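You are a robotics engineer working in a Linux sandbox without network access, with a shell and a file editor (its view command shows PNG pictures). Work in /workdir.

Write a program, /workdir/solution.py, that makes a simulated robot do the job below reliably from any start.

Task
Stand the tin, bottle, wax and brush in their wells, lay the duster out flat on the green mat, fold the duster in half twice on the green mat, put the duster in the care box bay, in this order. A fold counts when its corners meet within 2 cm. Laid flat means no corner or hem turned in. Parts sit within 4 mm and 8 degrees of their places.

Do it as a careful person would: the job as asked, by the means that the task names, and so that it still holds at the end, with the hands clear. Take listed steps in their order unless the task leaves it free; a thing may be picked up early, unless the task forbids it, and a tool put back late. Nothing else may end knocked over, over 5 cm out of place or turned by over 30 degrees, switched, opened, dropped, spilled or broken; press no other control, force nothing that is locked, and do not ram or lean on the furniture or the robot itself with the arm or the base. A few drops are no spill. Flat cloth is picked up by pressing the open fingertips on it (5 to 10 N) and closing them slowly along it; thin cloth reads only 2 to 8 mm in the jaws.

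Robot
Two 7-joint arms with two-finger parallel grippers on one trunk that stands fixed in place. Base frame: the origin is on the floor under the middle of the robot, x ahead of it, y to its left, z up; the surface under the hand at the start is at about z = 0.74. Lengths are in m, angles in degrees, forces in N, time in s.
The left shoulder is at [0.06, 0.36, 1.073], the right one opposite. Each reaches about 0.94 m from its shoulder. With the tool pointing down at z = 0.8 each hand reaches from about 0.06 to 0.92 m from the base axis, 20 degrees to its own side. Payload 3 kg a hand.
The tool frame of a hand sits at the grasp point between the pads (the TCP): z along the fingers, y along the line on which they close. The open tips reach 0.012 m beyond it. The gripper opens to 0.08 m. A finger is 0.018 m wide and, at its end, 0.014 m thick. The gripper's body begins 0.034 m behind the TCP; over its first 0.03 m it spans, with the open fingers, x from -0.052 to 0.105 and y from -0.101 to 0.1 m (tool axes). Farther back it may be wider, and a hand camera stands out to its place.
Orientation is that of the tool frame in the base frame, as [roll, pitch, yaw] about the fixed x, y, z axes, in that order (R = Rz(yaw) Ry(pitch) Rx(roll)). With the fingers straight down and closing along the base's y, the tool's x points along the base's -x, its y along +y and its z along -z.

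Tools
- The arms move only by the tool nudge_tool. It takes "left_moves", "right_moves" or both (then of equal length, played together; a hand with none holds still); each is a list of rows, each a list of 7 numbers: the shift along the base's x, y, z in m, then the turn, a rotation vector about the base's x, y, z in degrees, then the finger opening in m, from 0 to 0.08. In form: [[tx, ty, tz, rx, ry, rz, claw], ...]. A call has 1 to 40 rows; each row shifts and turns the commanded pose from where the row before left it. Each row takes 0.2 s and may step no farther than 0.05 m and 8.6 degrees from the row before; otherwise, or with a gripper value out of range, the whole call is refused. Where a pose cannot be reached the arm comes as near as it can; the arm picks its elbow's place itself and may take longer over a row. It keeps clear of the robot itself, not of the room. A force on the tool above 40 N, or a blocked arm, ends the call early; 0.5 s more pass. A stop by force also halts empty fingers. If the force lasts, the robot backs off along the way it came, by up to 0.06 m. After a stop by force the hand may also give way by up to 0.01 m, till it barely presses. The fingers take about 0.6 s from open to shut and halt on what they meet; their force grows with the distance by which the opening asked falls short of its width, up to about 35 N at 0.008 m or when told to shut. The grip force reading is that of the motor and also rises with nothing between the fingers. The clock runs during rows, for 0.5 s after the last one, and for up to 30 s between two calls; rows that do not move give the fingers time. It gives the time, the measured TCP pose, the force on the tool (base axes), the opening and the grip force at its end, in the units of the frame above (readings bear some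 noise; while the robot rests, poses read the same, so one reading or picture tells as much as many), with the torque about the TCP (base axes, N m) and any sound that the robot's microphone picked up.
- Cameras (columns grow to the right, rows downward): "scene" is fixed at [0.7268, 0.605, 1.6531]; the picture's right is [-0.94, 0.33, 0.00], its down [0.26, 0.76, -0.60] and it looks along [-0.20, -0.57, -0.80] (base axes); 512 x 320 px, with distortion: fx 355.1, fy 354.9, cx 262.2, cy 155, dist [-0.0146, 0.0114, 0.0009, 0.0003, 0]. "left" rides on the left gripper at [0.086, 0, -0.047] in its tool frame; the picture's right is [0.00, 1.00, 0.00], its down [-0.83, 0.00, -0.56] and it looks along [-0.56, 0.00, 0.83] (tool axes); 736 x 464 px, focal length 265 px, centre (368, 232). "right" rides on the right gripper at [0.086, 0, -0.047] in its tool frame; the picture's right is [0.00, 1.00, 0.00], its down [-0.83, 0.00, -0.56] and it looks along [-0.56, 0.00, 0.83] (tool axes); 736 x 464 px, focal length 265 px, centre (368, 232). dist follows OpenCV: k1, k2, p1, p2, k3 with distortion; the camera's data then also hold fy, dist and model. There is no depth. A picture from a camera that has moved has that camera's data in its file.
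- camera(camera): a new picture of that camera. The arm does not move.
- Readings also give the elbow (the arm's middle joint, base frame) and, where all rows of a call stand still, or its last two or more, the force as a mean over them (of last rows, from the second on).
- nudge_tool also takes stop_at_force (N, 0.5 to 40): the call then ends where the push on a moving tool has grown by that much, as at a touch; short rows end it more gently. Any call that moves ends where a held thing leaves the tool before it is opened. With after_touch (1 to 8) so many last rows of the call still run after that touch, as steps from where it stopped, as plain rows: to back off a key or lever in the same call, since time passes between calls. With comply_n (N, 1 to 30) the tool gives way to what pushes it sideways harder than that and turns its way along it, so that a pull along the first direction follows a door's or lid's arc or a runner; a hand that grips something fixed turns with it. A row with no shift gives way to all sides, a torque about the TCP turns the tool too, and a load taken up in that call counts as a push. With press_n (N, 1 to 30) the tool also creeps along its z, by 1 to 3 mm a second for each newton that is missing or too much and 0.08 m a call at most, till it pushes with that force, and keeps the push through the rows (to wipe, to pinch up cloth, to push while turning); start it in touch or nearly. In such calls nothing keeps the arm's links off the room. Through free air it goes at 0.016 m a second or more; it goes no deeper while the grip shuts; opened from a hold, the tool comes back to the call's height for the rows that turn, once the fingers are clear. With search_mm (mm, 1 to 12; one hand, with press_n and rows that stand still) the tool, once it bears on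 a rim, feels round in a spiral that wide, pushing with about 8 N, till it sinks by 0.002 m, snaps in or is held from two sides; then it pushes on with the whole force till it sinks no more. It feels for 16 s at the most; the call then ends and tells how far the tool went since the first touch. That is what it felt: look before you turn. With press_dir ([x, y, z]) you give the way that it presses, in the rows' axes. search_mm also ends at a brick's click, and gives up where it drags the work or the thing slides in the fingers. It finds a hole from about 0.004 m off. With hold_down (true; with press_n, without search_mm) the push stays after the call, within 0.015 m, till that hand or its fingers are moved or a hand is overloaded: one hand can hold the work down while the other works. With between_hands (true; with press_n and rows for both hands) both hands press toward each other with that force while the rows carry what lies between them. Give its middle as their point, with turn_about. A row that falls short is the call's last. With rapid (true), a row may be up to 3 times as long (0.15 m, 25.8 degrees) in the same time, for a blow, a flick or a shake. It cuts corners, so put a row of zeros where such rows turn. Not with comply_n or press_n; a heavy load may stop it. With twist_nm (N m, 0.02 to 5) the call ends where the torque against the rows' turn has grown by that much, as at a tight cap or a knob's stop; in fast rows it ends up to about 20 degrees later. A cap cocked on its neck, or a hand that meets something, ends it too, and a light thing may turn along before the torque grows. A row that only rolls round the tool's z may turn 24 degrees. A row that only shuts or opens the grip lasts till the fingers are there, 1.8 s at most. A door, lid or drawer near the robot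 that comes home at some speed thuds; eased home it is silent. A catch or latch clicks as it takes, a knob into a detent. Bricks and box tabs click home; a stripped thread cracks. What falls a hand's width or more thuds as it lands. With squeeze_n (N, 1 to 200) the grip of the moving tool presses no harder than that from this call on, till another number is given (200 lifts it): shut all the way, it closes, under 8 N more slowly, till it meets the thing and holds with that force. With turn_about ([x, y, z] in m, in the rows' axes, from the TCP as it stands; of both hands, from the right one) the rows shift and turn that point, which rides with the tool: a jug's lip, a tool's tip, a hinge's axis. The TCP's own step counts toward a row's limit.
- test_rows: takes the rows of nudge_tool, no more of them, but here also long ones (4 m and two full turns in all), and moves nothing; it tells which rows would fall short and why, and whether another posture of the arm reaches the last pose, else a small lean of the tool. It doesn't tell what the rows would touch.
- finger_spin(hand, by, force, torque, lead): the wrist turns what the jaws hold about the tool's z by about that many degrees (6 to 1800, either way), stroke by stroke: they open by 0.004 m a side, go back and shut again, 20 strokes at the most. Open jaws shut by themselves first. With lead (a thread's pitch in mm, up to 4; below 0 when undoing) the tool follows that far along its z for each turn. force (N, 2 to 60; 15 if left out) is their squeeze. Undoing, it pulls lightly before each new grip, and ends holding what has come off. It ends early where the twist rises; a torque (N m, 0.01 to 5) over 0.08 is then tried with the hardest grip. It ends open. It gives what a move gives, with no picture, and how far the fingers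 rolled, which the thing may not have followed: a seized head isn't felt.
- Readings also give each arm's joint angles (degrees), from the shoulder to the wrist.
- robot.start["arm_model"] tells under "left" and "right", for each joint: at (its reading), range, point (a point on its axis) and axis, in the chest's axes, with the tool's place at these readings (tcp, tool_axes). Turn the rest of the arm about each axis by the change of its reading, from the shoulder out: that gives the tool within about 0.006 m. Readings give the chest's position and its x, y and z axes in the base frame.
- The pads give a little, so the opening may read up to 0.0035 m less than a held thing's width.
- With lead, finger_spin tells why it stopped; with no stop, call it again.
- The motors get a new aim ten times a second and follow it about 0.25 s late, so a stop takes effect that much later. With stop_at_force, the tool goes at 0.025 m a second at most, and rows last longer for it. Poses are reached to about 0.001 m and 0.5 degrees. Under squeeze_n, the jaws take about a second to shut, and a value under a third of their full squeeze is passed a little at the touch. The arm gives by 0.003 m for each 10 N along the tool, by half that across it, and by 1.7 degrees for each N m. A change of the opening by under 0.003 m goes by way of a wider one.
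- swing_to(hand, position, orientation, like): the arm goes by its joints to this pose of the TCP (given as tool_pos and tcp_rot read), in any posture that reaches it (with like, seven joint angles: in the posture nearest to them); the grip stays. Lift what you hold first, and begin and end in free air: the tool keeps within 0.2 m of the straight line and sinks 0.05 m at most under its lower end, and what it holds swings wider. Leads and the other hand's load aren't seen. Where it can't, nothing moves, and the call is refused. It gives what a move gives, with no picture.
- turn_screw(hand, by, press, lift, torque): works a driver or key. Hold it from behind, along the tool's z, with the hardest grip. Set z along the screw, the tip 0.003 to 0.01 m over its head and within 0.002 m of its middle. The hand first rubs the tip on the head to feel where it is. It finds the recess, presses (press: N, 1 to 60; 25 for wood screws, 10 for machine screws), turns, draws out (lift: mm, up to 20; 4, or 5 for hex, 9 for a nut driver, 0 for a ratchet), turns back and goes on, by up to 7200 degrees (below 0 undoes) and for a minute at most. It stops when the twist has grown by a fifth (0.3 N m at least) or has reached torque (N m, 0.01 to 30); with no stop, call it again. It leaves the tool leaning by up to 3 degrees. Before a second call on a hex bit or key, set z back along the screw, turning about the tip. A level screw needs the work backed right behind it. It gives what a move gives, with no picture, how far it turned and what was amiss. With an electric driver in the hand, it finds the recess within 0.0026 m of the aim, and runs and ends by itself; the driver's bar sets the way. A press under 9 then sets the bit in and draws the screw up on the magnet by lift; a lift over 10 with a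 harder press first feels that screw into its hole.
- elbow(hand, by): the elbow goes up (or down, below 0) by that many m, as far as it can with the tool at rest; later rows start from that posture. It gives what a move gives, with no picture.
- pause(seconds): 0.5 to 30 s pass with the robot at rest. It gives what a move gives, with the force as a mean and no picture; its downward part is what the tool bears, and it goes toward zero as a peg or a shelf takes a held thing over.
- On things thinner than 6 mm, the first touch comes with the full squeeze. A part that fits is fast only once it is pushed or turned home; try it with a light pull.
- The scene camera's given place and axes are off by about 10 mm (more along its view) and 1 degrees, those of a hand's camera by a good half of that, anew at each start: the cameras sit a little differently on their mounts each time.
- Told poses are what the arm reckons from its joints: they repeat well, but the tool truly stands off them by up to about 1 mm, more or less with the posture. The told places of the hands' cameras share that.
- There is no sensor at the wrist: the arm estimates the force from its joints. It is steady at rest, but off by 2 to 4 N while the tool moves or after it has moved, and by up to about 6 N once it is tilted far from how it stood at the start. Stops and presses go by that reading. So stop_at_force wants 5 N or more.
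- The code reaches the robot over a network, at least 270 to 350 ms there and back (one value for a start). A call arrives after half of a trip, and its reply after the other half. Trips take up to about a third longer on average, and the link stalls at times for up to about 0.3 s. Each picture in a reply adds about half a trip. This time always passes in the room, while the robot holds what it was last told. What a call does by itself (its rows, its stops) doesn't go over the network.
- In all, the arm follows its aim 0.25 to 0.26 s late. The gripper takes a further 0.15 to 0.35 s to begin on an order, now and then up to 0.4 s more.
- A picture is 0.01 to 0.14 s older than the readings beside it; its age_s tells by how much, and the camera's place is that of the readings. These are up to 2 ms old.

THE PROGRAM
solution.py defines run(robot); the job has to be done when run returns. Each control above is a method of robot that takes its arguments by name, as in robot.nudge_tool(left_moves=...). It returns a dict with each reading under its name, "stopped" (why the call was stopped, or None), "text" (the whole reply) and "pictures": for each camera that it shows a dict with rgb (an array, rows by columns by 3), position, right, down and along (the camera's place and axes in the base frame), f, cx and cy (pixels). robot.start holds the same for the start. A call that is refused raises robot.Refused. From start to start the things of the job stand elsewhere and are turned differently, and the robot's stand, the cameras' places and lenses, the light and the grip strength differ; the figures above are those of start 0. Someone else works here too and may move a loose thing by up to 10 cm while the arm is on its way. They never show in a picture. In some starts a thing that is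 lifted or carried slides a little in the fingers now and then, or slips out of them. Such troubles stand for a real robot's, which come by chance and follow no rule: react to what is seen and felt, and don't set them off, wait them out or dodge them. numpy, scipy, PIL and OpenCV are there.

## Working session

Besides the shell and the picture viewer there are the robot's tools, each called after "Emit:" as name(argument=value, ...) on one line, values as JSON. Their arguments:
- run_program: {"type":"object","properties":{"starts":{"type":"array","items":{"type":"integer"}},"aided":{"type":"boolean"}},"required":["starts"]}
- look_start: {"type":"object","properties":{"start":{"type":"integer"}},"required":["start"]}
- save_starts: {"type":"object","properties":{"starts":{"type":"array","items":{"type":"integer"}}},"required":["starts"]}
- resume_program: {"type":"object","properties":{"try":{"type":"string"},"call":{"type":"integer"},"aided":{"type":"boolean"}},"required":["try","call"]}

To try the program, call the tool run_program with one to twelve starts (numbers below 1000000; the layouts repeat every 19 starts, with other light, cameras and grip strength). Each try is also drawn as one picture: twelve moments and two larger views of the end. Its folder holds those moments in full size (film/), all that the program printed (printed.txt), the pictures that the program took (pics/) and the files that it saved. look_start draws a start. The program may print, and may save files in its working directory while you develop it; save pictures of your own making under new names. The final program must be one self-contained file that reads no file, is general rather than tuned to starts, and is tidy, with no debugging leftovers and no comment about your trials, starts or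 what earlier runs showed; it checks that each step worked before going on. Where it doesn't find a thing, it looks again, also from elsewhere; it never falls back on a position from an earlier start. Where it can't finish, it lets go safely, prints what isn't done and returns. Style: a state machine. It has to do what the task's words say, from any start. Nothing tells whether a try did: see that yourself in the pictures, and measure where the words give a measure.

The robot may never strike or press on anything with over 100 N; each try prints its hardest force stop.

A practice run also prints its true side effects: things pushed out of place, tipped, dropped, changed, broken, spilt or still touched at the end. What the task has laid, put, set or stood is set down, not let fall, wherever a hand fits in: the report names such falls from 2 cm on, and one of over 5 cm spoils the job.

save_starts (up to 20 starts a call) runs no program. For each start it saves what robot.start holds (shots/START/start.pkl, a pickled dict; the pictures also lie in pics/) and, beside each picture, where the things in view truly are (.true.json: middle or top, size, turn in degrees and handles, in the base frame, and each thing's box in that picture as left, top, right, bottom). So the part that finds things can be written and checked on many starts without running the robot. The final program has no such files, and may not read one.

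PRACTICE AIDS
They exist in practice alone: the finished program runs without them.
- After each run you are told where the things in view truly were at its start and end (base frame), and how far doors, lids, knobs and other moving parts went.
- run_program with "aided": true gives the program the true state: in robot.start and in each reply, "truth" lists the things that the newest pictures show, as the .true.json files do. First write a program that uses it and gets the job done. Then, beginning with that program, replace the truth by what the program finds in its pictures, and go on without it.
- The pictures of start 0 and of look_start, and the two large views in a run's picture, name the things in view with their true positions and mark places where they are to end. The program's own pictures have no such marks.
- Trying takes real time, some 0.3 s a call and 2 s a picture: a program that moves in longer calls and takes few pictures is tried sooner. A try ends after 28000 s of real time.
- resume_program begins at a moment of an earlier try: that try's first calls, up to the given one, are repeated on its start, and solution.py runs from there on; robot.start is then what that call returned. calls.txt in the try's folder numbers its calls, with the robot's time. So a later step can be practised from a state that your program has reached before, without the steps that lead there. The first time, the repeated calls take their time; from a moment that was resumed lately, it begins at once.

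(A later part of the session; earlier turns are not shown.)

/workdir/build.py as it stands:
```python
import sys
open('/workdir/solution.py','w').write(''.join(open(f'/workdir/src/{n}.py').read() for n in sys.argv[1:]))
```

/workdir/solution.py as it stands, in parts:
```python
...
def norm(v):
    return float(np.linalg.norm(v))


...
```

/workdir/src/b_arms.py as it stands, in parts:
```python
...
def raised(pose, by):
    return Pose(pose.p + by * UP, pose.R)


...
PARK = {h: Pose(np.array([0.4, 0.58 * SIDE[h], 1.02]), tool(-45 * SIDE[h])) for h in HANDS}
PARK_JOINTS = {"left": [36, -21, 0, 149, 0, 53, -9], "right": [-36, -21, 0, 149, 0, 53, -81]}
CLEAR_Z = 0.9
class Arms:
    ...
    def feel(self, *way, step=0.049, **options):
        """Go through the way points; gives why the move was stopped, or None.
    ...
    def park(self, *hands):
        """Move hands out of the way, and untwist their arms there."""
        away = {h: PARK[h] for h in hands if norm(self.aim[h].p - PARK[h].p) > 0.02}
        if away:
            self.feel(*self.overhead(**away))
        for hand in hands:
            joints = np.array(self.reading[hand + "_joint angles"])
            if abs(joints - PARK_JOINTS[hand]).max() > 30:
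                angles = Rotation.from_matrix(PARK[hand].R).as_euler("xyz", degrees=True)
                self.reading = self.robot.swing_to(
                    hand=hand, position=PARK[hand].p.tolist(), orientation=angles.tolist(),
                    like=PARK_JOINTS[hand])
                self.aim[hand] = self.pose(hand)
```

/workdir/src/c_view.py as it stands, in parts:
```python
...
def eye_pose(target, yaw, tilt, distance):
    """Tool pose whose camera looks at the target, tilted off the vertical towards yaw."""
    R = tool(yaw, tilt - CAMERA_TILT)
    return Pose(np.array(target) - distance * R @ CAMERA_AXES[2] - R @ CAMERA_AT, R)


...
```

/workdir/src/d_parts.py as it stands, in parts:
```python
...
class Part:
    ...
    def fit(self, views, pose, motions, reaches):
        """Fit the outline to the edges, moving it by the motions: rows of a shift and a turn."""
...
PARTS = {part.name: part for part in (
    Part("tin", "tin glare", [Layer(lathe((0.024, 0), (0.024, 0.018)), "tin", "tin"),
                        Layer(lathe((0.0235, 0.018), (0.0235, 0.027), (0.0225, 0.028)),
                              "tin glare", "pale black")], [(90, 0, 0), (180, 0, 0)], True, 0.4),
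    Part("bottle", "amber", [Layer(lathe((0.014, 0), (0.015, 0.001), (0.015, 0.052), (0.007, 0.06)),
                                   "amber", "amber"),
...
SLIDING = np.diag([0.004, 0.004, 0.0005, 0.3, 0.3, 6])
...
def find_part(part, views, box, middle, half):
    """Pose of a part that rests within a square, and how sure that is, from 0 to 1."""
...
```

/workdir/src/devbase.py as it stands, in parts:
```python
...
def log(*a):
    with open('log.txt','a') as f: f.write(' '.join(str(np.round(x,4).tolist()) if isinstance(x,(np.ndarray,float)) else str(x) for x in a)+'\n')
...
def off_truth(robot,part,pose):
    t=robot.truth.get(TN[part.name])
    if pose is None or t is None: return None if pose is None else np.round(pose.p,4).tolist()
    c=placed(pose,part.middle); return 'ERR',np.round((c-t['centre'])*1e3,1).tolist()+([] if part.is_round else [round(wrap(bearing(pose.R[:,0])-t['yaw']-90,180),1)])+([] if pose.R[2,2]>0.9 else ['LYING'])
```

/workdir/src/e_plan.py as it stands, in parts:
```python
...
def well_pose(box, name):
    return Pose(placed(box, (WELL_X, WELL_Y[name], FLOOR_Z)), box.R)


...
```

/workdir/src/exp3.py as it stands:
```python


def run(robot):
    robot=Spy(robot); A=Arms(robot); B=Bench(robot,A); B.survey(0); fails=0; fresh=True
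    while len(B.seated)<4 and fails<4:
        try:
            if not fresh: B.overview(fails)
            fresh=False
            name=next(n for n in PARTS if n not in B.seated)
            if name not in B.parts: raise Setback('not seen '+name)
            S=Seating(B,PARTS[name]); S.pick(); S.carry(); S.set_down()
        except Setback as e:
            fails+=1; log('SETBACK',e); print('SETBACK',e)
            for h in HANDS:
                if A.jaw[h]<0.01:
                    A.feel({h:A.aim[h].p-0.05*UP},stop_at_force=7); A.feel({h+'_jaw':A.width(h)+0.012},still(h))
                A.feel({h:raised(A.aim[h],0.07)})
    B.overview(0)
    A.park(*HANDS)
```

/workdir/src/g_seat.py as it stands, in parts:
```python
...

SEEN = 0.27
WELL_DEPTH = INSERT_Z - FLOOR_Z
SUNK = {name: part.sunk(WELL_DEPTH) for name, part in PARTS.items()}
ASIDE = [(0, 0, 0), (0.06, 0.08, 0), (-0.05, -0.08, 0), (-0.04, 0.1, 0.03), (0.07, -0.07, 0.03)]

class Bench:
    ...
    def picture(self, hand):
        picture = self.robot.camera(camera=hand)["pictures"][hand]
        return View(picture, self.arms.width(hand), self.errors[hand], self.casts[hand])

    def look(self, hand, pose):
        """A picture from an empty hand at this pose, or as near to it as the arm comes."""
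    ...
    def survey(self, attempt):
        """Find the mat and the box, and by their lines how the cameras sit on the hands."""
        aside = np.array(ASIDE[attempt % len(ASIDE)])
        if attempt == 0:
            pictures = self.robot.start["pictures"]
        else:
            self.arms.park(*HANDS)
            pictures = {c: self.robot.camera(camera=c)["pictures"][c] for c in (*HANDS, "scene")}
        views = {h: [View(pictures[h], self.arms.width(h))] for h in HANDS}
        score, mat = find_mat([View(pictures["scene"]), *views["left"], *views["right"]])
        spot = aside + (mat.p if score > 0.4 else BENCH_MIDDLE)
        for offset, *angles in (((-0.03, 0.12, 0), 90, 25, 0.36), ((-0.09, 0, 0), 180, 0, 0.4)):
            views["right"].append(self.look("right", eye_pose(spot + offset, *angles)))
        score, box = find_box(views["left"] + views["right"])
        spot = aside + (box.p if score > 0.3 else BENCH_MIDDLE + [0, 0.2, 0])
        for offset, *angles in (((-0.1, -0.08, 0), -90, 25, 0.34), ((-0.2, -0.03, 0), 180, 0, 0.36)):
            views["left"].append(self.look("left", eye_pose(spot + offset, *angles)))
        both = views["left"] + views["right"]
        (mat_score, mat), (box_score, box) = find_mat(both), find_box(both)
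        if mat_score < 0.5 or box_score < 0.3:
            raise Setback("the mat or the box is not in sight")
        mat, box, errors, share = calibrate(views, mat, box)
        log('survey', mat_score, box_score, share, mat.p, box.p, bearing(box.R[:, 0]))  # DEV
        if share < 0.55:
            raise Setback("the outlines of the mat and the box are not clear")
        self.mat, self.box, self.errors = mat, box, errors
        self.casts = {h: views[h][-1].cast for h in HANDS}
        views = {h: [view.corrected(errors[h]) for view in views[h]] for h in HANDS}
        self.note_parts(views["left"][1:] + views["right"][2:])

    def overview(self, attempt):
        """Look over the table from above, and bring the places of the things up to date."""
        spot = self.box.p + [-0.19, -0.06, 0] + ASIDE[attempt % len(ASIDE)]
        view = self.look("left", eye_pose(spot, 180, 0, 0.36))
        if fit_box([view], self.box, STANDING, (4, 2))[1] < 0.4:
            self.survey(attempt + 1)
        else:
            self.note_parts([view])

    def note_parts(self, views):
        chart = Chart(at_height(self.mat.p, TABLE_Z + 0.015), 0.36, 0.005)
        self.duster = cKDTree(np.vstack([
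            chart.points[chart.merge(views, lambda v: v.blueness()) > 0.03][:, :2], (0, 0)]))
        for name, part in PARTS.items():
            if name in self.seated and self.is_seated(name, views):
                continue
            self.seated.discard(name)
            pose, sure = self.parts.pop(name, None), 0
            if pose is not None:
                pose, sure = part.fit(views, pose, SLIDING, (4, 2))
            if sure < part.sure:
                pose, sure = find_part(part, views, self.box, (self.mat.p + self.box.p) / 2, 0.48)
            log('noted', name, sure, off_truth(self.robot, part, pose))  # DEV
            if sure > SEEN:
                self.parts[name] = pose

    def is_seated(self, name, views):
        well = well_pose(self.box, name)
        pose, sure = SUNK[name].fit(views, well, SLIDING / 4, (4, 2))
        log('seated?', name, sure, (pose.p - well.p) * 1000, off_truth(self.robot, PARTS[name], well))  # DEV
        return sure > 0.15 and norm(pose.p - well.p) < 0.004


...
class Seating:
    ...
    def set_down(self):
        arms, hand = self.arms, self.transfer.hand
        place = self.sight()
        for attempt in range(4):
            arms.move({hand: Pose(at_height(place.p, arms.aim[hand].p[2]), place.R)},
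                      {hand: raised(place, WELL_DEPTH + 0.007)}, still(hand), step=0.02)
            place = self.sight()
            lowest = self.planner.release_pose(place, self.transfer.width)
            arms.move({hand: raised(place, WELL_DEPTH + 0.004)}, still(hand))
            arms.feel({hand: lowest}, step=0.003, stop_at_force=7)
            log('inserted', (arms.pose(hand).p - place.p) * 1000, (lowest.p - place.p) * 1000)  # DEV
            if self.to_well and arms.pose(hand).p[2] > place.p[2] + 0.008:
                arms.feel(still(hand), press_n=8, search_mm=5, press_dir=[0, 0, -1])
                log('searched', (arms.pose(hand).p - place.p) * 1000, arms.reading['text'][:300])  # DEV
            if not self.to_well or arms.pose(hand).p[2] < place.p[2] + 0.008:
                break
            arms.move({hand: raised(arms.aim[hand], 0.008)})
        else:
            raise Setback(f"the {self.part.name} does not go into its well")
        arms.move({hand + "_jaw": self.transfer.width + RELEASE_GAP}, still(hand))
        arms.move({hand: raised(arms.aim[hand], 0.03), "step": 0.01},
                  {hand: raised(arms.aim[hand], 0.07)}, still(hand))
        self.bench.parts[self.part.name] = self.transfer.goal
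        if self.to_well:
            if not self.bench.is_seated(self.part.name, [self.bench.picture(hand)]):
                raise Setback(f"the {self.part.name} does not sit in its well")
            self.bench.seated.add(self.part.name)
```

View /workdir/v/m.png

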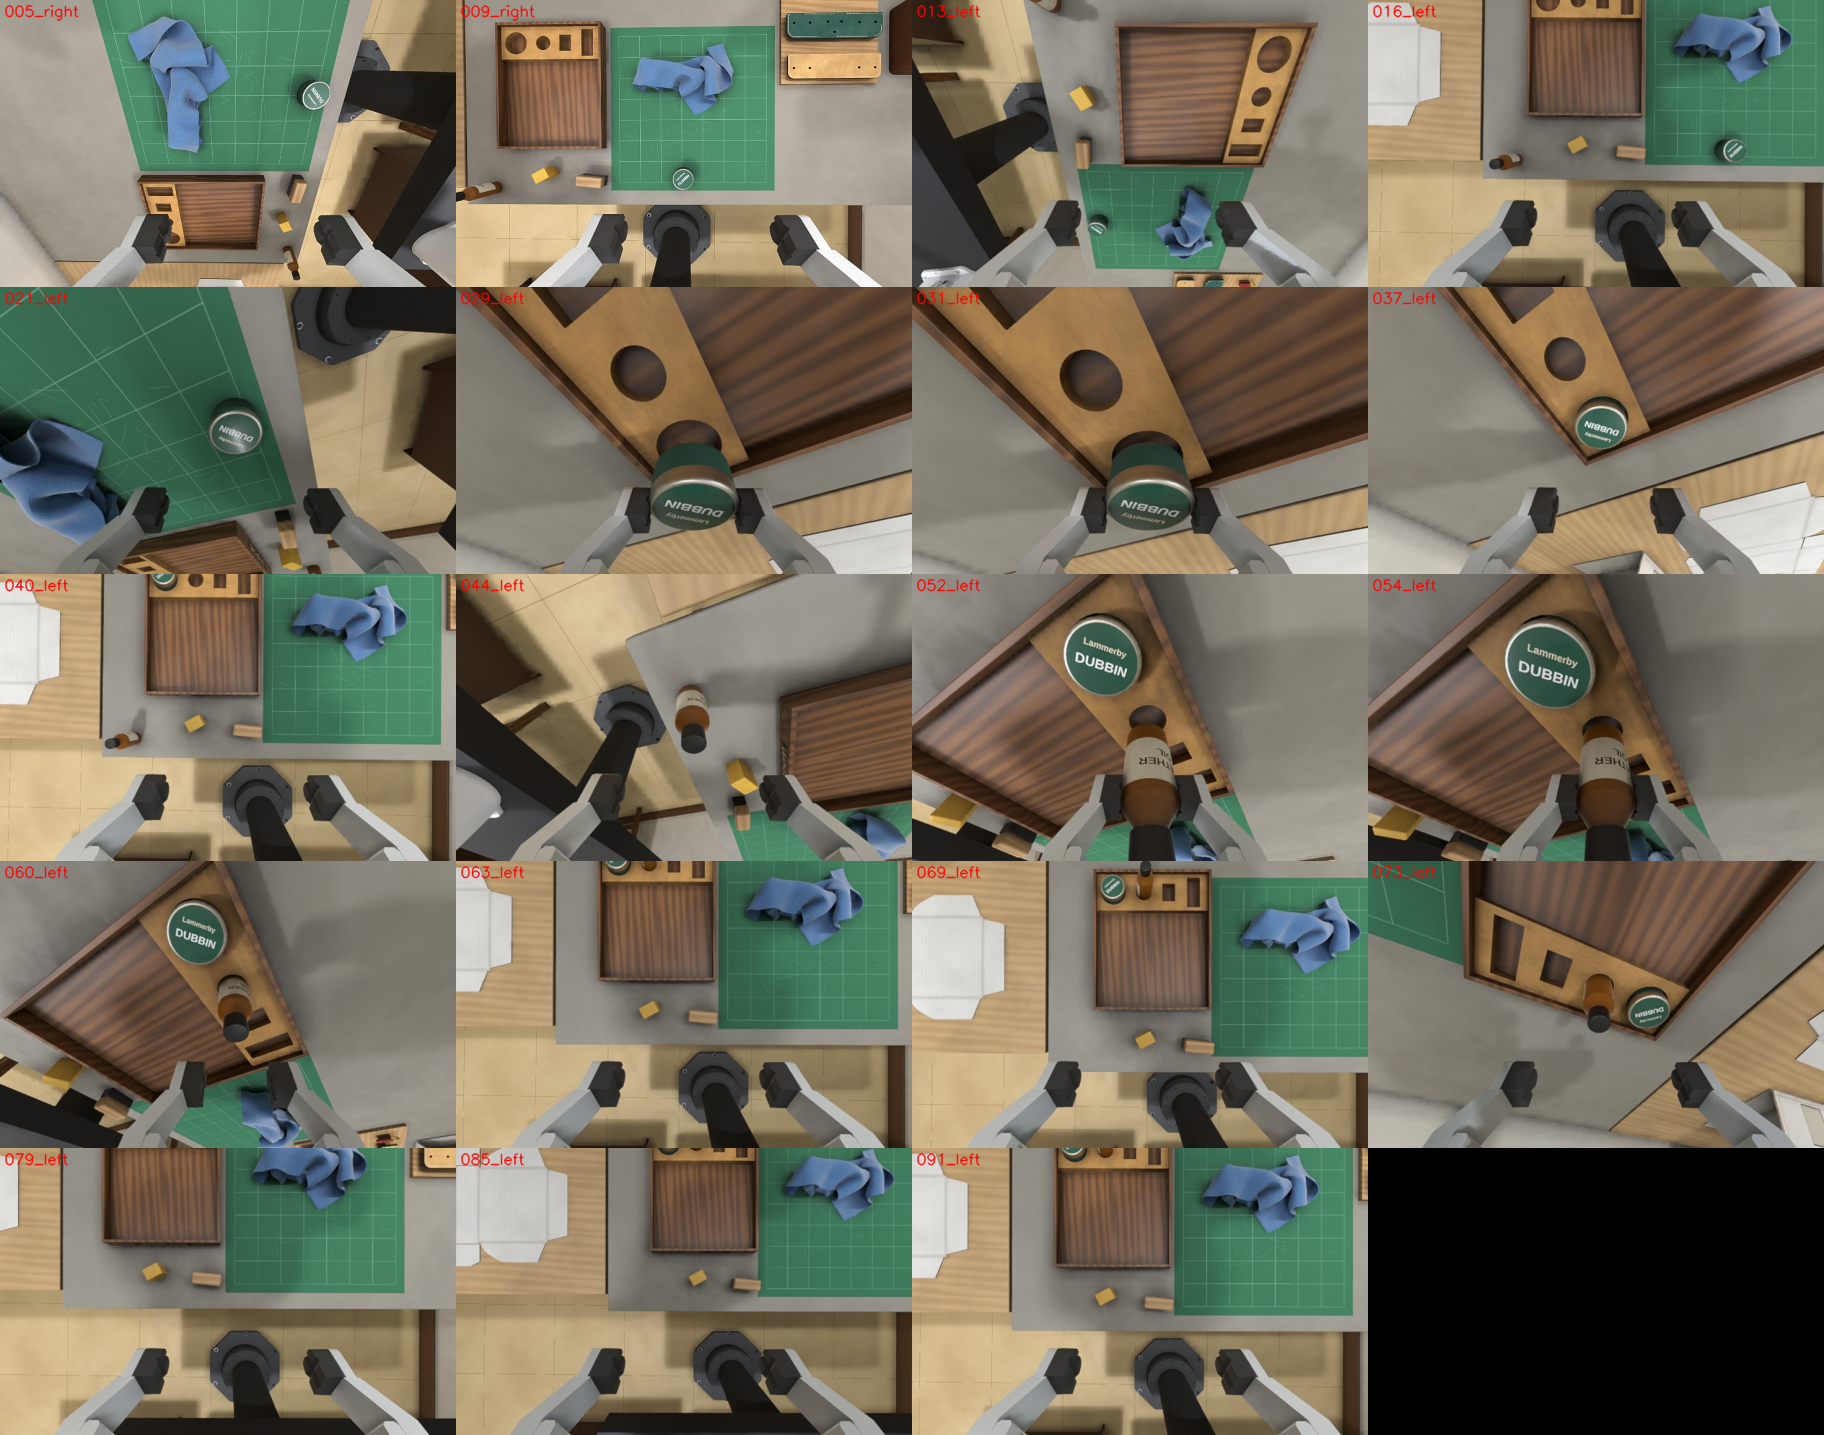

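```bash
cd /workdir && python3 - <<'EOF'
p='/workdir/src/b_arms.py'; s=open(p).read()
s=s.replace('''PARK_JOINTS = {"left": [36, -21, 0, 149, 0, 53, -9], "right": [-36, -21, 0, 149, 0, 53, -81]}''','''PARK_JOINTS = [-33, -21, 0, 149, 0, 53, -78]''')
s=s.replace('PARK_JOINTS[hand]','PARK_JOINTS')
open(p,'w').write(s)
p='/workdir/src/g_seat.py'; s=open(p).read()
s=s.replace('''        spot = self.box.p + [-0.19, -0.06, 0] + ASIDE[attempt % len(ASIDE)]
        view = self.look("left", eye_pose(spot, 180, 0, 0.36))''','''        spot = self.box.p + [-0.13, -0.08, 0] + ASIDE[attempt % len(ASIDE)]
        view = self.look("left", eye_pose(spot, 180, 0, 0.42))''')
s=s.replace('''ASIDE = [(0, 0, 0), (0.06, 0.08, 0), (-0.05, -0.08, 0), (-0.04, 0.1, 0.03), (0.07, -0.07, 0.03)]''','''ASIDE = [(0, 0, 0), (0.06, 0.08, -0.03), (0.02, -0.1, 0), (0, 0.12, 0.02), (0.08, -0.05, -0.05)]''')
s=s.replace('''(((-0.1, -0.08, 0), -90, 25, 0.34), ((-0.2, -0.03, 0), 180, 0, 0.36))''','''(((-0.1, -0.08, 0), -90, 25, 0.34), ((-0.14, -0.03, 0), 180, 0, 0.38))''')
s=s.replace('''            if name in self.seated and self.is_seated(name, views):
                continue
            self.seated.discard(name)
            pose, sure = self.parts.pop(name, None), 0
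            if pose is not None:
                pose, sure = part.fit(views, pose, SLIDING, (4, 2))
            if sure < part.sure:
                pose, sure = find_part(part, views, self.box, (self.mat.p + self.box.p) / 2, 0.48)
            log('noted', name, sure, off_truth(self.robot, part, pose))  # DEV
            if sure > SEEN:
                self.parts[name] = pose

    def is_seated(self, name, views):
        well = well_pose(self.box, name)
        pose, sure = SUNK[name].fit(views, well, SLIDING / 4, (4, 2))
        log('seated?', name, sure, (pose.p - well.p) * 1000, off_truth(self.robot, PARTS[name], well))  # DEV
        return sure > 0.15 and norm(pose.p - well.p) < 0.004
''','''            in_well = self.in_well(name, views)
            if name in self.seated and in_well > SEATED:
                continue
            pose, sure = self.parts.pop(name, None), 0
            if pose is not None and name not in self.seated:
                pose, sure = part.fit(views, pose, SLIDING, (4, 2))
            if sure < part.sure:
                pose, sure = find_part(part, views, self.box, (self.mat.p + self.box.p) / 2, 0.48)
            log('noted', name, sure, off_truth(self.robot, part, pose))  # DEV
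            self.seated.discard(name)
            if in_well > max(SEATED, sure - 0.1):
                self.parts[name] = well_pose(self.box, name)
                self.seated.add(name)
            elif sure > SEEN:
                self.parts[name] = pose

    def in_well(self, name, views):
        """How sure it is that the part stands in its well."""
        well = well_pose(self.box, name)
        pose, sure = SUNK[name].fit(views, well, SLIDING / 4, (4, 2))
        log('seated?', name, sure, (pose.p - well.p) * 1000, off_truth(self.robot, PARTS[name], well))  # DEV
        return sure if norm(pose.p - well.p) < 0.004 else 0.0
''')
s=s.replace("SEEN = 0.27\n","SEEN, SEATED = 0.27, 0.15\n")
s=s.replace("if not self.bench.is_seated(self.part.name, [self.bench.picture(hand)]):","if self.bench.in_well(self.part.name, [self.bench.picture(hand)]) < SEATED:")
open(p,'w').write(s)
p='/workdir/src/exp3.py'; s=open(p).read()
s=s.replace("A.feel({h:raised(A.aim[h],0.07)})","if A.aim[h].p[2]<0.85: A.feel({h:raised(A.aim[h],0.07)})")
open(p,'w').write(s)
EOF
cat > show.sh <<'EOF'
#!/bin/bash
# show.sh run-glob : the log lines that are not robot calls (plus stopped calls)
for d in $(ls -d runs/$1 | sort -V); do echo "== $d"; grep -v '^#[0-9]* pic' $d/log.txt | grep -E -v '^#.*(\] +|\} )$' | sed -E 's/([0-9]\.[0-9]{3})[0-9]+/\1/g; s/, /,/g' | grep -E "${2:-.}" | cut -c1-${3:-200}; done
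EOF
chmod +x show.sh; python3 build.py a_head b_arms c_view d_bench d_parts e_plan devbase g_seat exp3 && python3 -c "import solution"
```

```text
(no output)
```

Emit:
run_program(starts=[0,10,2,14], aided=true)

```text
start 0: the program ran to its end; ended at 186 s after 84 calls; force stops 0; side effects: none; picture: runs/010_start0/film.png
truly, at the start (base frame, m): dubbin tin middle [0.516, -0.058, 0.754], turned -47.0 degrees; oil bottle middle [0.491, 0.395, 0.779], turned 116.0 degrees; wax block middle [0.525, 0.259, 0.757], turned 28.0 degrees; horsehair brush middle [0.511, 0.152, 0.757], turned -6.0 degrees; duster middle [0.75, -0.063, 0.759], its own corners [[0.72, 0.035, 0.741], [0.735, -0.064, 0.741], [0.814, -0.114, 0.755], [0.663, -0.088, 0.741]], 23% lying open; green mat top [0.678, -0.08, 0.74], turned -90.0 degrees; care box bay top [0.691, 0.245, 0.746], turned -90.0 degrees; wooden care box middle [0.728, 0.245, 0.753], turned -90.0 degrees; pocket panel middle [0.768, -0.395, 0.759], turned -90.0 degrees
truly, at the end (base frame, m): dubbin tin middle [0.827, 0.325, 0.76], turned -46.0 degrees; oil bottle middle [0.828, 0.261, 0.785], turned 111.0 degrees; wax block middle [0.829, 0.21, 0.763], turned 90.0 degrees; horsehair brush middle [0.827, 0.16, 0.763], turned 90.0 degrees; duster middle [0.75, -0.063, 0.759], its own corners [[0.72, 0.035, 0.741], [0.735, -0.064, 0.741], [0.814, -0.114, 0.755], [0.663, -0.088, 0.741]], 23% lying open; green mat top [0.678, -0.08, 0.74], turned -90.0 degrees; care box bay top [0.691, 0.244, 0.746], turned -90.0 degrees; order box right lid wing middle [0.589, 0.688, 0.741], turned to 0.0 degrees (shut 90.0, open 0.0); order box lid flap middle [0.698, 0.588, 0.741], turned to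 0.0 degrees (shut 90.0, open 0.0); order box lid middle [0.698, 0.691, 0.741], turned to 0.0 degrees (shut 90.0, open 0.0)
truly, parts that move: order box right lid wing turns from 90 (shut) to 0 (open) degrees: 0 at the start, 0 to 0 on the way, 0 at the end; order box lid flap turns from 90 (shut) to 0 (open) degrees: 0 at the start, 0 to 0 on the way, 0 at the end; order box lid turns from 90 (shut) to 0 (open) degrees: 0 at the start, 0 to 0 on the way, 0 at the end; order box left lid wing turns from 90 (shut) to 0 (open) degrees: 0 at the start, 0 to 0 on the way, 0 at the end

start 10: the program ran to its end; ended at 213 s after 99 calls; force stops 0; side effects: none; picture: runs/010_start10/film.png
truly, at the start (base frame, m): dubbin tin middle [0.609, 0.21, 0.754], turned 82.0 degrees; oil bottle middle [0.536, 0.047, 0.779], turned -109.0 degrees; wax block middle [0.552, -0.011, 0.757], turned 105.0 degrees; horsehair brush middle [0.666, -0.189, 0.757], turned 180.0 degrees; duster middle [0.721, -0.299, 0.761], its own corners [[0.653, -0.223, 0.744], [0.713, -0.289, 0.741], [0.836, -0.356, 0.746], [0.659, -0.288, 0.741]], 24% lying open; green mat top [0.728, -0.28, 0.74], turned -90.0 degrees; care box bay top [0.741, 0.045, 0.746], turned -90.0 degrees; wooden care box middle [0.778, 0.045, 0.753], turned -90.0 degrees; order box lid flap middle [0.748, 0.387, 0.741], turned to 0.0 degrees (shut 90.0, open 0.0)
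truly, at the end (base frame, m): dubbin tin middle [0.881, 0.121, 0.76], turned 80.0 degrees; oil bottle middle [0.879, 0.06, 0.785], turned -117.0 degrees; wax block middle [0.879, 0.009, 0.763], turned 89.0 degrees; horsehair brush middle [0.877, -0.042, 0.763], turned 90.0 degrees; duster middle [0.724, -0.296, 0.756], its own corners [[0.654, -0.215, 0.753], [0.711, -0.287, 0.741], [0.836, -0.357, 0.744], [0.657, -0.289, 0.741]], 26% lying open; green mat top [0.728, -0.28, 0.74], turned -90.0 degrees; care box bay top [0.742, 0.043, 0.746], turned -90.0 degrees; order box right back ear middle [0.63, 0.6, 0.741], turned to 0.0 degrees (shut 90.0, open 0.0); order box right lid wing middle [0.639, 0.488, 0.741], turned to 0.0 degrees (shut 90.0, open 0.0); order box right side middle [0.63, 0.711, 0.741], turned to 0.0 degrees (shut 90.0, open 0.0); order box right front ear middle [0.63, 0.823, 0.741], turned to -0.0 degrees (shut 90.0, open 0.0); order box back wall middle [0.748, 0.599, 0.741], turned to -0.0 degrees (shut 90.0, open 0.0)
truly, parts that move: order box lid flap turns from 90 (shut) to 0 (open) degrees: 0 at the start, 0 to 0 on the way, 0 at the end; order box right back ear turns from 90 (shut) to 0 (open) degrees: 0 at the start, 0 to 0 on the way, 0 at the end; order box right lid wing turns from 90 (shut) to 0 (open) degrees: 0 at the start, 0 to 0 on the way, 0 at the end; order box right side turns from 90 (shut) to 0 (open) degrees: 0 at the start, 0 to 0 on the way, 0 at the end; order box right front ear turns from 90 (shut) to 0 (open) degrees: -0 at the start, -0 to -0 on the way, -0 at the end; order box back wall turns from 90 (shut) to 0 (open) degrees: -0 at the start, -0 to -0 on the way, -0 at the end; order box lid turns from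 90 (shut) to 0 (open) degrees: 0 at the start, 0 to 0 on the way, 0 at the end; order box left lid wing turns from 90 (shut) to 0 (open) degrees: 0 at the start, 0 to 0 on the way, 0 at the end
SETBACK no grip is open on the tin

start 2: the program ran to its end; ended at 191 s after 88 calls; force stops 0; side effects: none; picture: runs/010_start2/film.png
truly, at the start (base frame, m): dubbin tin middle [0.391, 0.13, 0.754], turned 131.0 degrees; oil bottle middle [0.426, 0.237, 0.779], turned -109.0 degrees; wax block middle [0.51, -0.164, 0.757], turned -140.0 degrees; horsehair brush middle [0.411, 0.017, 0.757], turned 117.0 degrees; duster middle [0.588, -0.202, 0.761], its own corners [[0.581, -0.094, 0.741], [0.581, -0.187, 0.741], [0.673, -0.309, 0.747], [0.543, -0.158, 0.75]], 19% lying open; green mat top [0.578, -0.23, 0.74], turned -90.0 degrees; care box bay top [0.591, 0.095, 0.746], turned -90.0 degrees; wooden care box middle [0.628, 0.095, 0.753], turned -90.0 degrees; pocket panel middle [0.668, -0.545, 0.759], turned -90.0 degrees; order box lid flap middle [0.598, 0.437, 0.741], turned to 0.0 degrees (shut 90.0, open 0.0); flap panel middle [0.758, -0.545, 0.759], turned -90.0 degrees; ring tab middle [0.863, -0.467, 0.759], turned -90.0 degrees; panel rest middle [0.773, -0.545, 0.748], turned -90.0 degrees
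truly, at the end (base frame, m): dubbin tin middle [0.727, 0.174, 0.76], turned 122.0 degrees; oil bottle middle [0.726, 0.111, 0.785], turned -117.0 degrees; wax block middle [0.728, 0.059, 0.763], turned -90.0 degrees; horsehair brush middle [0.729, 0.01, 0.763], turned 90.0 degrees; duster middle [0.588, -0.202, 0.761], its own corners [[0.581, -0.094, 0.741], [0.581, -0.187, 0.741], [0.673, -0.309, 0.747], [0.543, -0.158, 0.75]], 19% lying open; green mat top [0.578, -0.23, 0.74], turned -90.0 degrees; care box bay top [0.591, 0.095, 0.746], turned -90.0 degrees; order box right lid wing middle [0.489, 0.538, 0.741], turned to 0.0 degrees (shut 90.0, open 0.0); order box right back ear middle [0.48, 0.65, 0.741], turned to 0.0 degrees (shut 90.0, open 0.0); order box right side middle [0.48, 0.761, 0.741], turned to 0.0 degrees (shut 90.0, open 0.0); order box lid middle [0.598, 0.541, 0.741], turned to 0.0 degrees (shut 90.0, open 0.0); order box back wall middle [0.598, 0.649, 0.741], turned to -0.0 degrees (shut 90.0, open 0.0); order box lid flap middle [0.598, 0.437, 0.741], turned to 0.0 degrees (shut 90.0, open 0.0); pocket panel middle [0.668, -0.545, 0.759], turned -90.0 degrees; order box middle [0.598, 0.761, 0.741], turned 180.0 degrees; order box right front ear middle [0.48, 0.873, 0.741], turned to -0.0 degrees (shut 90.0, open 0.0)
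truly, parts that move: order box lid flap turns from 90 (shut) to 0 (open) degrees: 0 at the start, 0 to 0 on the way, 0 at the end; order box right lid wing turns from 90 (shut) to 0 (open) degrees: 0 at the start, 0 to 0 on the way, 0 at the end; order box right back ear turns from 90 (shut) to 0 (open) degrees: 0 at the start, 0 to 0 on the way, 0 at the end; order box right side turns from 90 (shut) to 0 (open) degrees: 0 at the start, 0 to 0 on the way, 0 at the end; order box lid turns from 90 (shut) to 0 (open) degrees: 0 at the start, 0 to 0 on the way, 0 at the end; order box back wall turns from 90 (shut) to 0 (open) degrees: -0 at the start, -0 to -0 on the way, -0 at the end; order box right front ear turns from 90 (shut) to 0 (open) degrees: -0 at the start, -0 to -0 on the way, -0 at the end; order box left lid wing turns from 90 (shut) to 0 (open) degrees: 0 at the start, 0 to 0 on the way, 0 at the end

start 14: the program ran to its end; ended at 198 s after 93 calls; force stops 0; side effects: none; picture: runs/010_start14/film.png
truly, at the start (base frame, m): dubbin tin middle [0.573, 0.184, 0.754], turned -171.0 degrees; oil bottle middle [0.716, 0.011, 0.779], turned -123.0 degrees; wax block middle [0.608, -0.015, 0.757], turned 136.0 degrees; horsehair brush middle [0.562, 0.104, 0.757], turned 153.0 degrees; duster middle [0.757, -0.147, 0.765], its own corners [[0.695, -0.063, 0.741], [0.755, -0.146, 0.741], [0.881, -0.18, 0.748], [0.701, -0.137, 0.741]], 18% lying open; green mat top [0.728, -0.13, 0.74], turned -90.0 degrees; care box bay top [0.741, 0.195, 0.746], turned -90.0 degrees; pocket panel middle [0.818, -0.445, 0.759], turned -90.0 degrees; wooden care box middle [0.778, 0.195, 0.753], turned -90.0 degrees; flap panel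 middle [0.908, -0.445, 0.759], turned -90.0 degrees
truly, at the end (base frame, m): dubbin tin middle [0.877, 0.276, 0.76], turned -174.0 degrees; oil bottle middle [0.878, 0.211, 0.785], turned -120.0 degrees; wax block middle [0.879, 0.162, 0.763], turned 90.0 degrees; horsehair brush middle [0.877, 0.109, 0.763], turned 89.0 degrees; duster middle [0.757, -0.147, 0.765], its own corners [[0.695, -0.063, 0.741], [0.755, -0.146, 0.741], [0.881, -0.18, 0.748], [0.701, -0.137, 0.741]], 18% lying open; green mat top [0.728, -0.13, 0.74], turned -90.0 degrees; care box bay top [0.741, 0.195, 0.746], turned -90.0 degrees; order box right lid wing middle [0.639, 0.638, 0.741], turned to 0.0 degrees (shut 90.0, open 0.0); order box lid flap middle [0.748, 0.538, 0.741], turned to 0.0 degrees (shut 90.0, open 0.0)
truly, parts that move: order box right lid wing turns from 90 (shut) to 0 (open) degrees: 0 at the start, 0 to 0 on the way, 0 at the end; order box right back ear turns from 90 (shut) to 0 (open) degrees: 0 at the start, 0 to 0 on the way, 0 at the end; order box lid flap turns from 90 (shut) to 0 (open) degrees: 0 at the start, 0 to 0 on the way, 0 at the end; order box lid turns from 90 (shut) to 0 (open) degrees: 0 at the start, 0 to 0 on the way, 0 at the end; order box left lid wing turns from 90 (shut) to 0 (open) degrees: 0 at the start, 0 to 0 on the way, 0 at the end
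SETBACK not seen bottle
SETBACK the bottle is not where it was
SETBACK not seen bottle
```

```bash
cd /workdir; ./show.sh '010_*' 'SETB|sight|insert|search|close|plan|passed|changed|left the|test'
```

```text
== runs/010_start0
plan tin True left 0.674 [(-55.074,0.0),(-59.649,0.006)]
close tin 0.533 ('ERR',[-1.0,0.2,0.0])
plan tin True left 0.675 [(-61.578,0.0),(-59.649,0.007)]
sight tin 0.583 ('ERR',[-0.1,0.4,-1.4]) slid [-0.151,0.124,-1.226] [0.263,0.159,-0.002] box 0.869 [1.115,0.077,-0.403]
sight tin 0.559 ('ERR',[-0.0,0.1,-1.1]) slid [0.226,-0.871,-0.660] [-0.374,-0.223,-0.000] box 0.771 [0.968,-0.006,-0.521]
inserted [-0.101,0.018,3.726] [0.0,0.0,4.0]
plan bottle True left 0.0 [(-178.523,0.0),(-179.649,0.016)]
close bottle 0.369 ('ERR',[-1.0,1.1,-0.1])
plan bottle True left 0.000 [(-174.169,0.0),(-179.649,0.066)]
sight bottle 0.286 ('ERR',[0.0,0.0,0.4]) slid [1.063,0.225,0.105] [0.059,0.221,0.000] box 0.851 [1.674,-0.545,0.175]
sight bottle 0.316 ('ERR',[0.5,0.6,1.2]) slid [-0.020,0.396,0.901] [0.054,0.926,-0.006] box 0.837 [1.222,-0.716,0.174]
inserted [0.146,0.341,1.363] [0.0,0.0,0.0]
plan wax True left 0.765 [(-149.261,0.0),(-89.649,0.045)]
close wax 0.694 ('ERR',[-0.6,1.2,-0.1,-1.3])
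plan wax True left 0.776 [(-153.308,0.0),(-89.649,0.013)]
sight wax 0.137 ('ERR',[-0.0,0.1,-0.9,0.2]) slid [-0.248,0.460,-0.490] [0.221,0.043,0.028] box 0.802 [0.680,-0.321,-0.590]
sight wax 0.007 ('ERR',[-0.1,0.6,0.7,0.2]) slid [-0.223,0.906,0.339] [0.149,0.017,0.013] box 0.8 [0.475,-0.212,-1.014]
#59 t=126.2 r=215 left [0.827,0.213,0.790] rot [-180.0,0.0,90.2] F [-0.5,-0.9,-0.5] w 0.033 q [20,67,-17,55,18,60,-86] {'stop_at_force': 7} stopped in row 3 (left hand): the force on the tool changed 
inserted [0.058,1.013,13.210] [0.0,0.0,0.0]
#60 t=132.0 r=229 left [0.828,0.209,0.777] rot [179.8,-0.1,90.2] F [-1.0,-2.5,1.4] w 0.033 q [20,69,-16,53,18,60,-85] {'press_n': 8,'search_mm': 5,'press_dir': [0,0,-1]} stopped in row 2 (left hand): 
searched [1.858,-3.086,0.910] t: 132.0
plan brush True left 1.339 [(-5.564,15.000),(90.351,14.909)]
close brush 0.620 ('ERR',[-1.9,0.5,-0.0,0.3])
plan brush True left 1.342 [(-5.654,15.000),(90.350,15.012)]
sight brush 0.495 ('ERR',[-0.0,0.1,-0.3,0.5]) slid [-0.037,3.404,1.484] [0.715,-0.021,0.011] box 0.609 [0.313,-0.762,-0.255]
sight brush 0.420 ('ERR',[0.1,-0.1,0.8,0.5]) slid [-0.173,0.226,0.301] [0.979,0.047,-0.007] box 0.610 [0.220,-0.670,-0.216]
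inserted [-0.482,-0.356,2.183] [0.0,0.0,4.0]
== runs/010_start2
plan tin True left 0.653 [(49.417,35.000),(45.151,34.989)]
close tin 0.460 ('ERR',[0.2,-2.0,-0.0])
plan tin True left 0.654 [(54.694,35.0),(45.148,35.010)]
sight tin 0.485 ('ERR',[0.3,-0.4,-2.8]) slid [1.877,0.981,-3.335] [0.595,-0.621,0.000] box 0.71 [0.985,-1.008,-1.033]
sight tin 0.576 ('ERR',[-0.0,-0.2,-2.7]) slid [-0.024,-0.089,0.292] [-0.369,0.389,-0.003] box 0.652 [0.838,-1.060,-0.813]
inserted [-1.454,-0.121,-0.045] [0.0,0.0,0.0]
plan bottle True left 0.000 [(-176.682,0.0),(-179.849,0.089)]
close bottle 0.595 ('ERR',[1.3,-0.3,-0.1])
plan bottle True left 0.001 [(-172.651,0.0),(-179.849,0.071)]
sight bottle 0.403 ('ERR',[3.2,-0.0,0.8]) slid [1.719,-0.623,-4.246] [-0.064,1.711,0.007] box 0.839 [1.301,-0.698,-0.616]
sight bottle 0.413 ('ERR',[2.6,-0.5,0.2]) slid [-0.281,0.106,0.014] [-0.064,-0.708,-0.001] box 0.847 [1.224,-0.279,-0.661]
inserted [-1.513,0.556,1.673] [0.0,0.0,0.0]
#48 test right hand would fall short: row 4,5,6,7,8,9 (row 4: the arm would meet the other arm; short by 0.103 m and 22.0 degrees; another posture of the arm reaches the last pose)
plan wax True left 0.962 [(-233.563,48.000),(-179.849,48.000)]
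close wax 0.868 ('ERR',[1.3,-1.3,-0.0,0.4])
plan wax True left 0.952 [(-229.589,48.000),(-179.848,47.997)]
sight wax 0.388 ('ERR',[2.0,0.8,3.0,-0.0]) slid [-0.016,0.036,0.588] [-0.003,0.541,0.010] box 0.669 [0.826,-1.34,-0.137]
sight wax 0.445 ('ERR',[1.6,0.1,0.1,-0.1]) slid [1.145,0.140,-3.757] [-0.013,-0.922,0.024] box 0.588 [1.048,-1.053,-0.297]
#61 t=137.0 r=239 left [0.715,0.059,0.794] rot [179.9,-47.5,0.0] F [-1.2,1.3,-0.7] w 0.023 q [6,49,20,97,-117,28,-58] {'stop_at_force': 7} stopped in row 5 (left hand): the force on the tool changed b
inserted [-1.714,0.229,10.620] [0.0,0.0,0.0]
#62 t=141.9 r=251 left [0.717,0.059,0.784] rot [-179.4,-48.9,-0.6] F [-1.5,2.5,1.1] w 0.023 q [7,50,20,96,-120,30,-55] {'press_n': 8,'search_mm': 5,'press_dir': [0,0,-1]} stopped in row 2 (left hand):
searched [-0.014,-0.470,0.320] t: 141.9
#68 test right hand would fall short: row 4,5,6,7,8,9 (row 4: the arm would meet the other arm; short by 0.153 m and 18.0 degrees; another posture of the arm reaches the last pose)
#69 test right hand would fall short: row 4,5,6,7,8,9 (row 4: the arm would meet the other arm; short by 0.122 m and 15.0 degrees; another posture of the arm reaches the last pose)
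plan brush True left 1.128 [(-62.518,15.0),(-89.847,14.991)]
close brush 0.708 ('ERR',[-0.0,0.1,-0.0,0.0])
plan brush True left 1.130 [(-62.985,15.000),(-89.848,15.017)]
sight brush 0.589 ('ERR',[0.2,-0.1,-0.7,0.1]) slid [0.208,0.559,-0.678] [-0.214,0.038,0.039] box 0.640 [0.281,-0.417,-0.330]
sight brush 0.545 ('ERR',[0.7,0.1,-0.9,0.2]) slid [0.279,-0.822,0.117] [-1.221,-0.009,0.014] box 0.803 [0.507,-0.481,0.082]
inserted [0.950,-0.432,1.140] [0.0,0.0,1.0]
== runs/010_start10
plan tin True left 0.848 [(-194.776,25.0),(-194.521,25.004)]
close tin 0.346 ('ERR',[0.2,1.3,0.0,'LYING'])
SETBACK no grip is open on the tin
plan tin True left 0.848 [(-205.085,25.0),(-209.521,24.997)]
close tin 0.341 ('ERR',[-3.9,-2.5,-0.0])
plan tin True left 0.848 [(-206.290,25.000),(-209.520,25.001)]
sight tin 0.257 ('ERR',[-2.9,1.6,-0.9]) slid [-0.146,-0.055,-1.572] [-0.526,-0.967,0.000] box 0.901 [1.623,-2.582,0.325]
sight tin 0.419 ('ERR',[-3.0,1.5,-3.1]) slid [0.225,-0.465,-3.139] [-1.350,-2.439,-0.009] box 0.936 [1.357,-2.48,0.379]
inserted [-0.428,0.990,0.818] [0.0,0.0,1.0]
plan bottle True left 0.340 [(-175.485,35.0),(-179.476,35.110)]
close bottle 0.350 ('ERR',[-2.0,-0.5,-0.0])
plan bottle True left 0.342 [(-172.315,35.0),(-179.509,35.006)]
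sight bottle 0.423 ('ERR',[-1.4,-0.4,0.6]) slid [0.341,-0.974,-2.113] [-0.025,0.406,-0.000] box 0.863 [0.684,-2.992,0.669]
sight bottle 0.444 ('ERR',[-1.5,-0.7,0.3]) slid [0.526,-0.135,-0.858] [-0.045,-0.117,0.001] box 0.866 [0.981,-3.112,0.388]
inserted [0.291,0.925,0.240] [0.0,0.0,0.0]
plan wax True left 1.001 [(-162.130,48.000),(-179.525,47.999)]
close wax 0.844 ('ERR',[-1.8,-1.0,-0.0,0.2])
plan wax True left 0.998 [(-164.806,48.000),(-179.521,48.000)]
sight wax 0.443 ('ERR',[-2.2,-0.3,-2.3,0.4]) slid [-0.665,-0.084,-0.718] [0.010,-0.487,-0.006] box 0.709 [0.257,-3.619,0.163]
sight wax 0.668 ('ERR',[-1.7,-0.2,-1.6,0.4]) slid [0.411,-0.616,0.311] [0.075,-0.133,-0.061] box 0.684 [0.296,-3.706,0.034]
inserted [-0.004,0.115,-0.871] [0.0,0.0,0.0]
#71 test right hand would fall short: row 3,4,5,6,7,8,9,10 (row 3: the arm would meet the other arm; short by 0.061 m and 7.0 degrees; another posture of the arm reaches the last pose)
#72 test right hand would fall short: row 3,4,5,6,7,8,9,10 (row 3: the arm would meet the other arm; short by 0.066 m and 8.0 degrees; another posture of the arm reaches the last pose)
#73 test right hand would fall short: row 3,4,5,6,7,8,9,10 (row 3: the arm would meet the other arm; short by 0.084 m and 10.0 degrees; another posture of the arm reaches the last pose)
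#74 test right hand would fall short: row 3,4,5,6,7,8,9,10 (row 3: the arm would meet the other arm; short by 0.084 m and 12.0 degrees; another posture of the arm reaches the last pose)
#75 test right hand would fall short: row 3,4,5,6,7,8,9,10 (row 3: the arm would meet the other arm; short by 0.087 m and 10.0 degrees; another posture of the arm reaches the last pose)
#76 test right hand would fall short: row 3,4,5,6,7,8,9,10 (row 3: the arm would meet the other arm; short by 0.098 m and 13.0 degrees; another posture of the arm reaches the last pose)
#77 test right hand would fall short: row 3,4,5,6,7,8,9,10 (row 3: the arm would meet the other arm; short by 0.103 m and 13.0 degrees; another posture of the arm reaches the last pose)
plan brush True right 3.612 [(-90.754,48.000),(180.468,48.033)]
close brush 0.827 ('ERR',[0.8,1.4,0.0,0.3])
plan brush True right 3.603 [(-89.680,48.000),(180.478,47.996)]
sight brush 0.294 ('ERR',[1.9,0.7,0.4,0.1]) slid [0.013,-0.075,0.579] [0.010,-0.426,-0.018] box 0.793 [2.673,-0.719,-0.629]
sight brush 0.298 ('ERR',[1.3,0.6,0.6,0.4]) slid [-0.100,-0.342,0.087] [0.038,-0.124,-0.065] box 0.794 [2.556,-0.949,-0.698]
#91 t=187.9 r=360 right [0.878,-0.035,0.792] rot [180.0,-47.6,0.6] F [0.6,1.1,-0.7] w 0.023 q [26,78,-10,49,-43,14,-115] {'stop_at_force': 7} stopped in row 5 (right hand): the force on the tool chang
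inserted [-0.766,2.656,13.447] [0.0,0.0,2.0]
#92 t=193.1 r=374 right [0.879,-0.039,0.780] rot [179.7,-47.8,0.7] F [-0.4,0.3,-1.1] w 0.023 q [25,80,-11,47,-43,14,-115] {'press_n': 8,'search_mm': 5,'press_dir': [0,0,-1]} stopped in row 2 (right ha
searched [-0.266,-1.843,1.347] t: 193.1
== runs/010_start14
plan tin True left 0.735 [(-164.775,15.0),(-165.067,14.987)]
close tin 0.489 ('ERR',[-1.0,1.4,-0.0])
plan tin True left 0.736 [(-162.687,15.000),(-165.068,15.010)]
sight tin 0.337 ('ERR',[-1.6,0.2,0.1]) slid [-1.216,0.111,0.651] [-0.249,0.976,-0.001] box 0.909 [0.536,0.962,1.655]
sight tin 0.349 ('ERR',[-1.9,0.3,0.1]) slid [0.160,0.474,0.504] [-0.019,0.025,-0.003] box 0.922 [0.362,1.141,1.469]
inserted [-0.664,0.341,3.642] [0.0,0.0,5.0]
SETBACK not seen bottle
plan bottle True left 0.063 [(-8.497,15.000),(-15.065,14.982)]
close bottle 0.159 ('ERR',[126.4,89.6,6.0])
SETBACK the bottle is not where it was
SETBACK not seen bottle
plan bottle True left 0.063 [(-202.299,15.0),(-195.068,15.003)]
close bottle 0.274 ('ERR',[-4.8,3.3,-0.0])
plan bottle True left 0.062 [(-198.227,15.0),(-195.063,15.001)]
sight bottle 0.334 ('ERR',[-4.3,1.6,-2.2]) slid [3.251,-0.382,-0.006] [-0.482,-1.935,0.000] box 0.604 [-1.138,-0.102,-0.202]
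sight bottle 0.385 ('ERR',[-3.6,2.1,-2.4]) slid [0.063,0.058,-0.274] [-0.116,0.081,-0.001] box 0.611 [-0.949,-0.083,-0.357]
inserted [-0.249,0.144,-1.508] [0.0,0.0,0.0]
plan wax True left 0.952 [(-130.196,48.000),(-180.066,47.998)]
close wax 0.874 ('ERR',[-1.0,0.7,-0.0,0.4])
plan wax True left 0.944 [(-133.559,48.000),(-180.068,48.000)]
sight wax 0.476 ('ERR',[-2.0,0.4,-1.2,0.0]) slid [-0.869,0.015,0.901] [-0.001,-0.115,0.000] box 0.701 [-0.866,-0.461,-0.249]
sight wax 0.480 ('ERR',[-2.3,-0.3,-1.1,0.0]) slid [0.025,0.009,0.871] [0.002,0.303,-0.004] box 0.678 [-0.478,0.176,1.417]
inserted [0.616,0.197,0.275] [0.0,0.0,0.0]
plan brush True left 1.464 [(-120.276,35.0),(-180.065,34.983)]
close brush 0.776 ('ERR',[-1.4,0.4,-0.0,-0.7])
plan brush True left 1.472 [(-117.677,35.0),(-180.068,34.996)]
sight brush 0.429 ('ERR',[-1.4,0.8,-1.4,0.9]) slid [-0.304,0.419,-1.112] [-0.042,-0.291,0.037] box 1.0 [-0.578,-2.275,-0.114]
sight brush 0.390 ('ERR',[-1.6,0.8,-2.0,0.9]) slid [0.162,0.090,-0.198] [-0.012,-0.436,-0.022] box 0.941 [-0.703,-2.325,-0.187]
inserted [0.423,0.207,0.163] [0.0,0.0,0.0]
```

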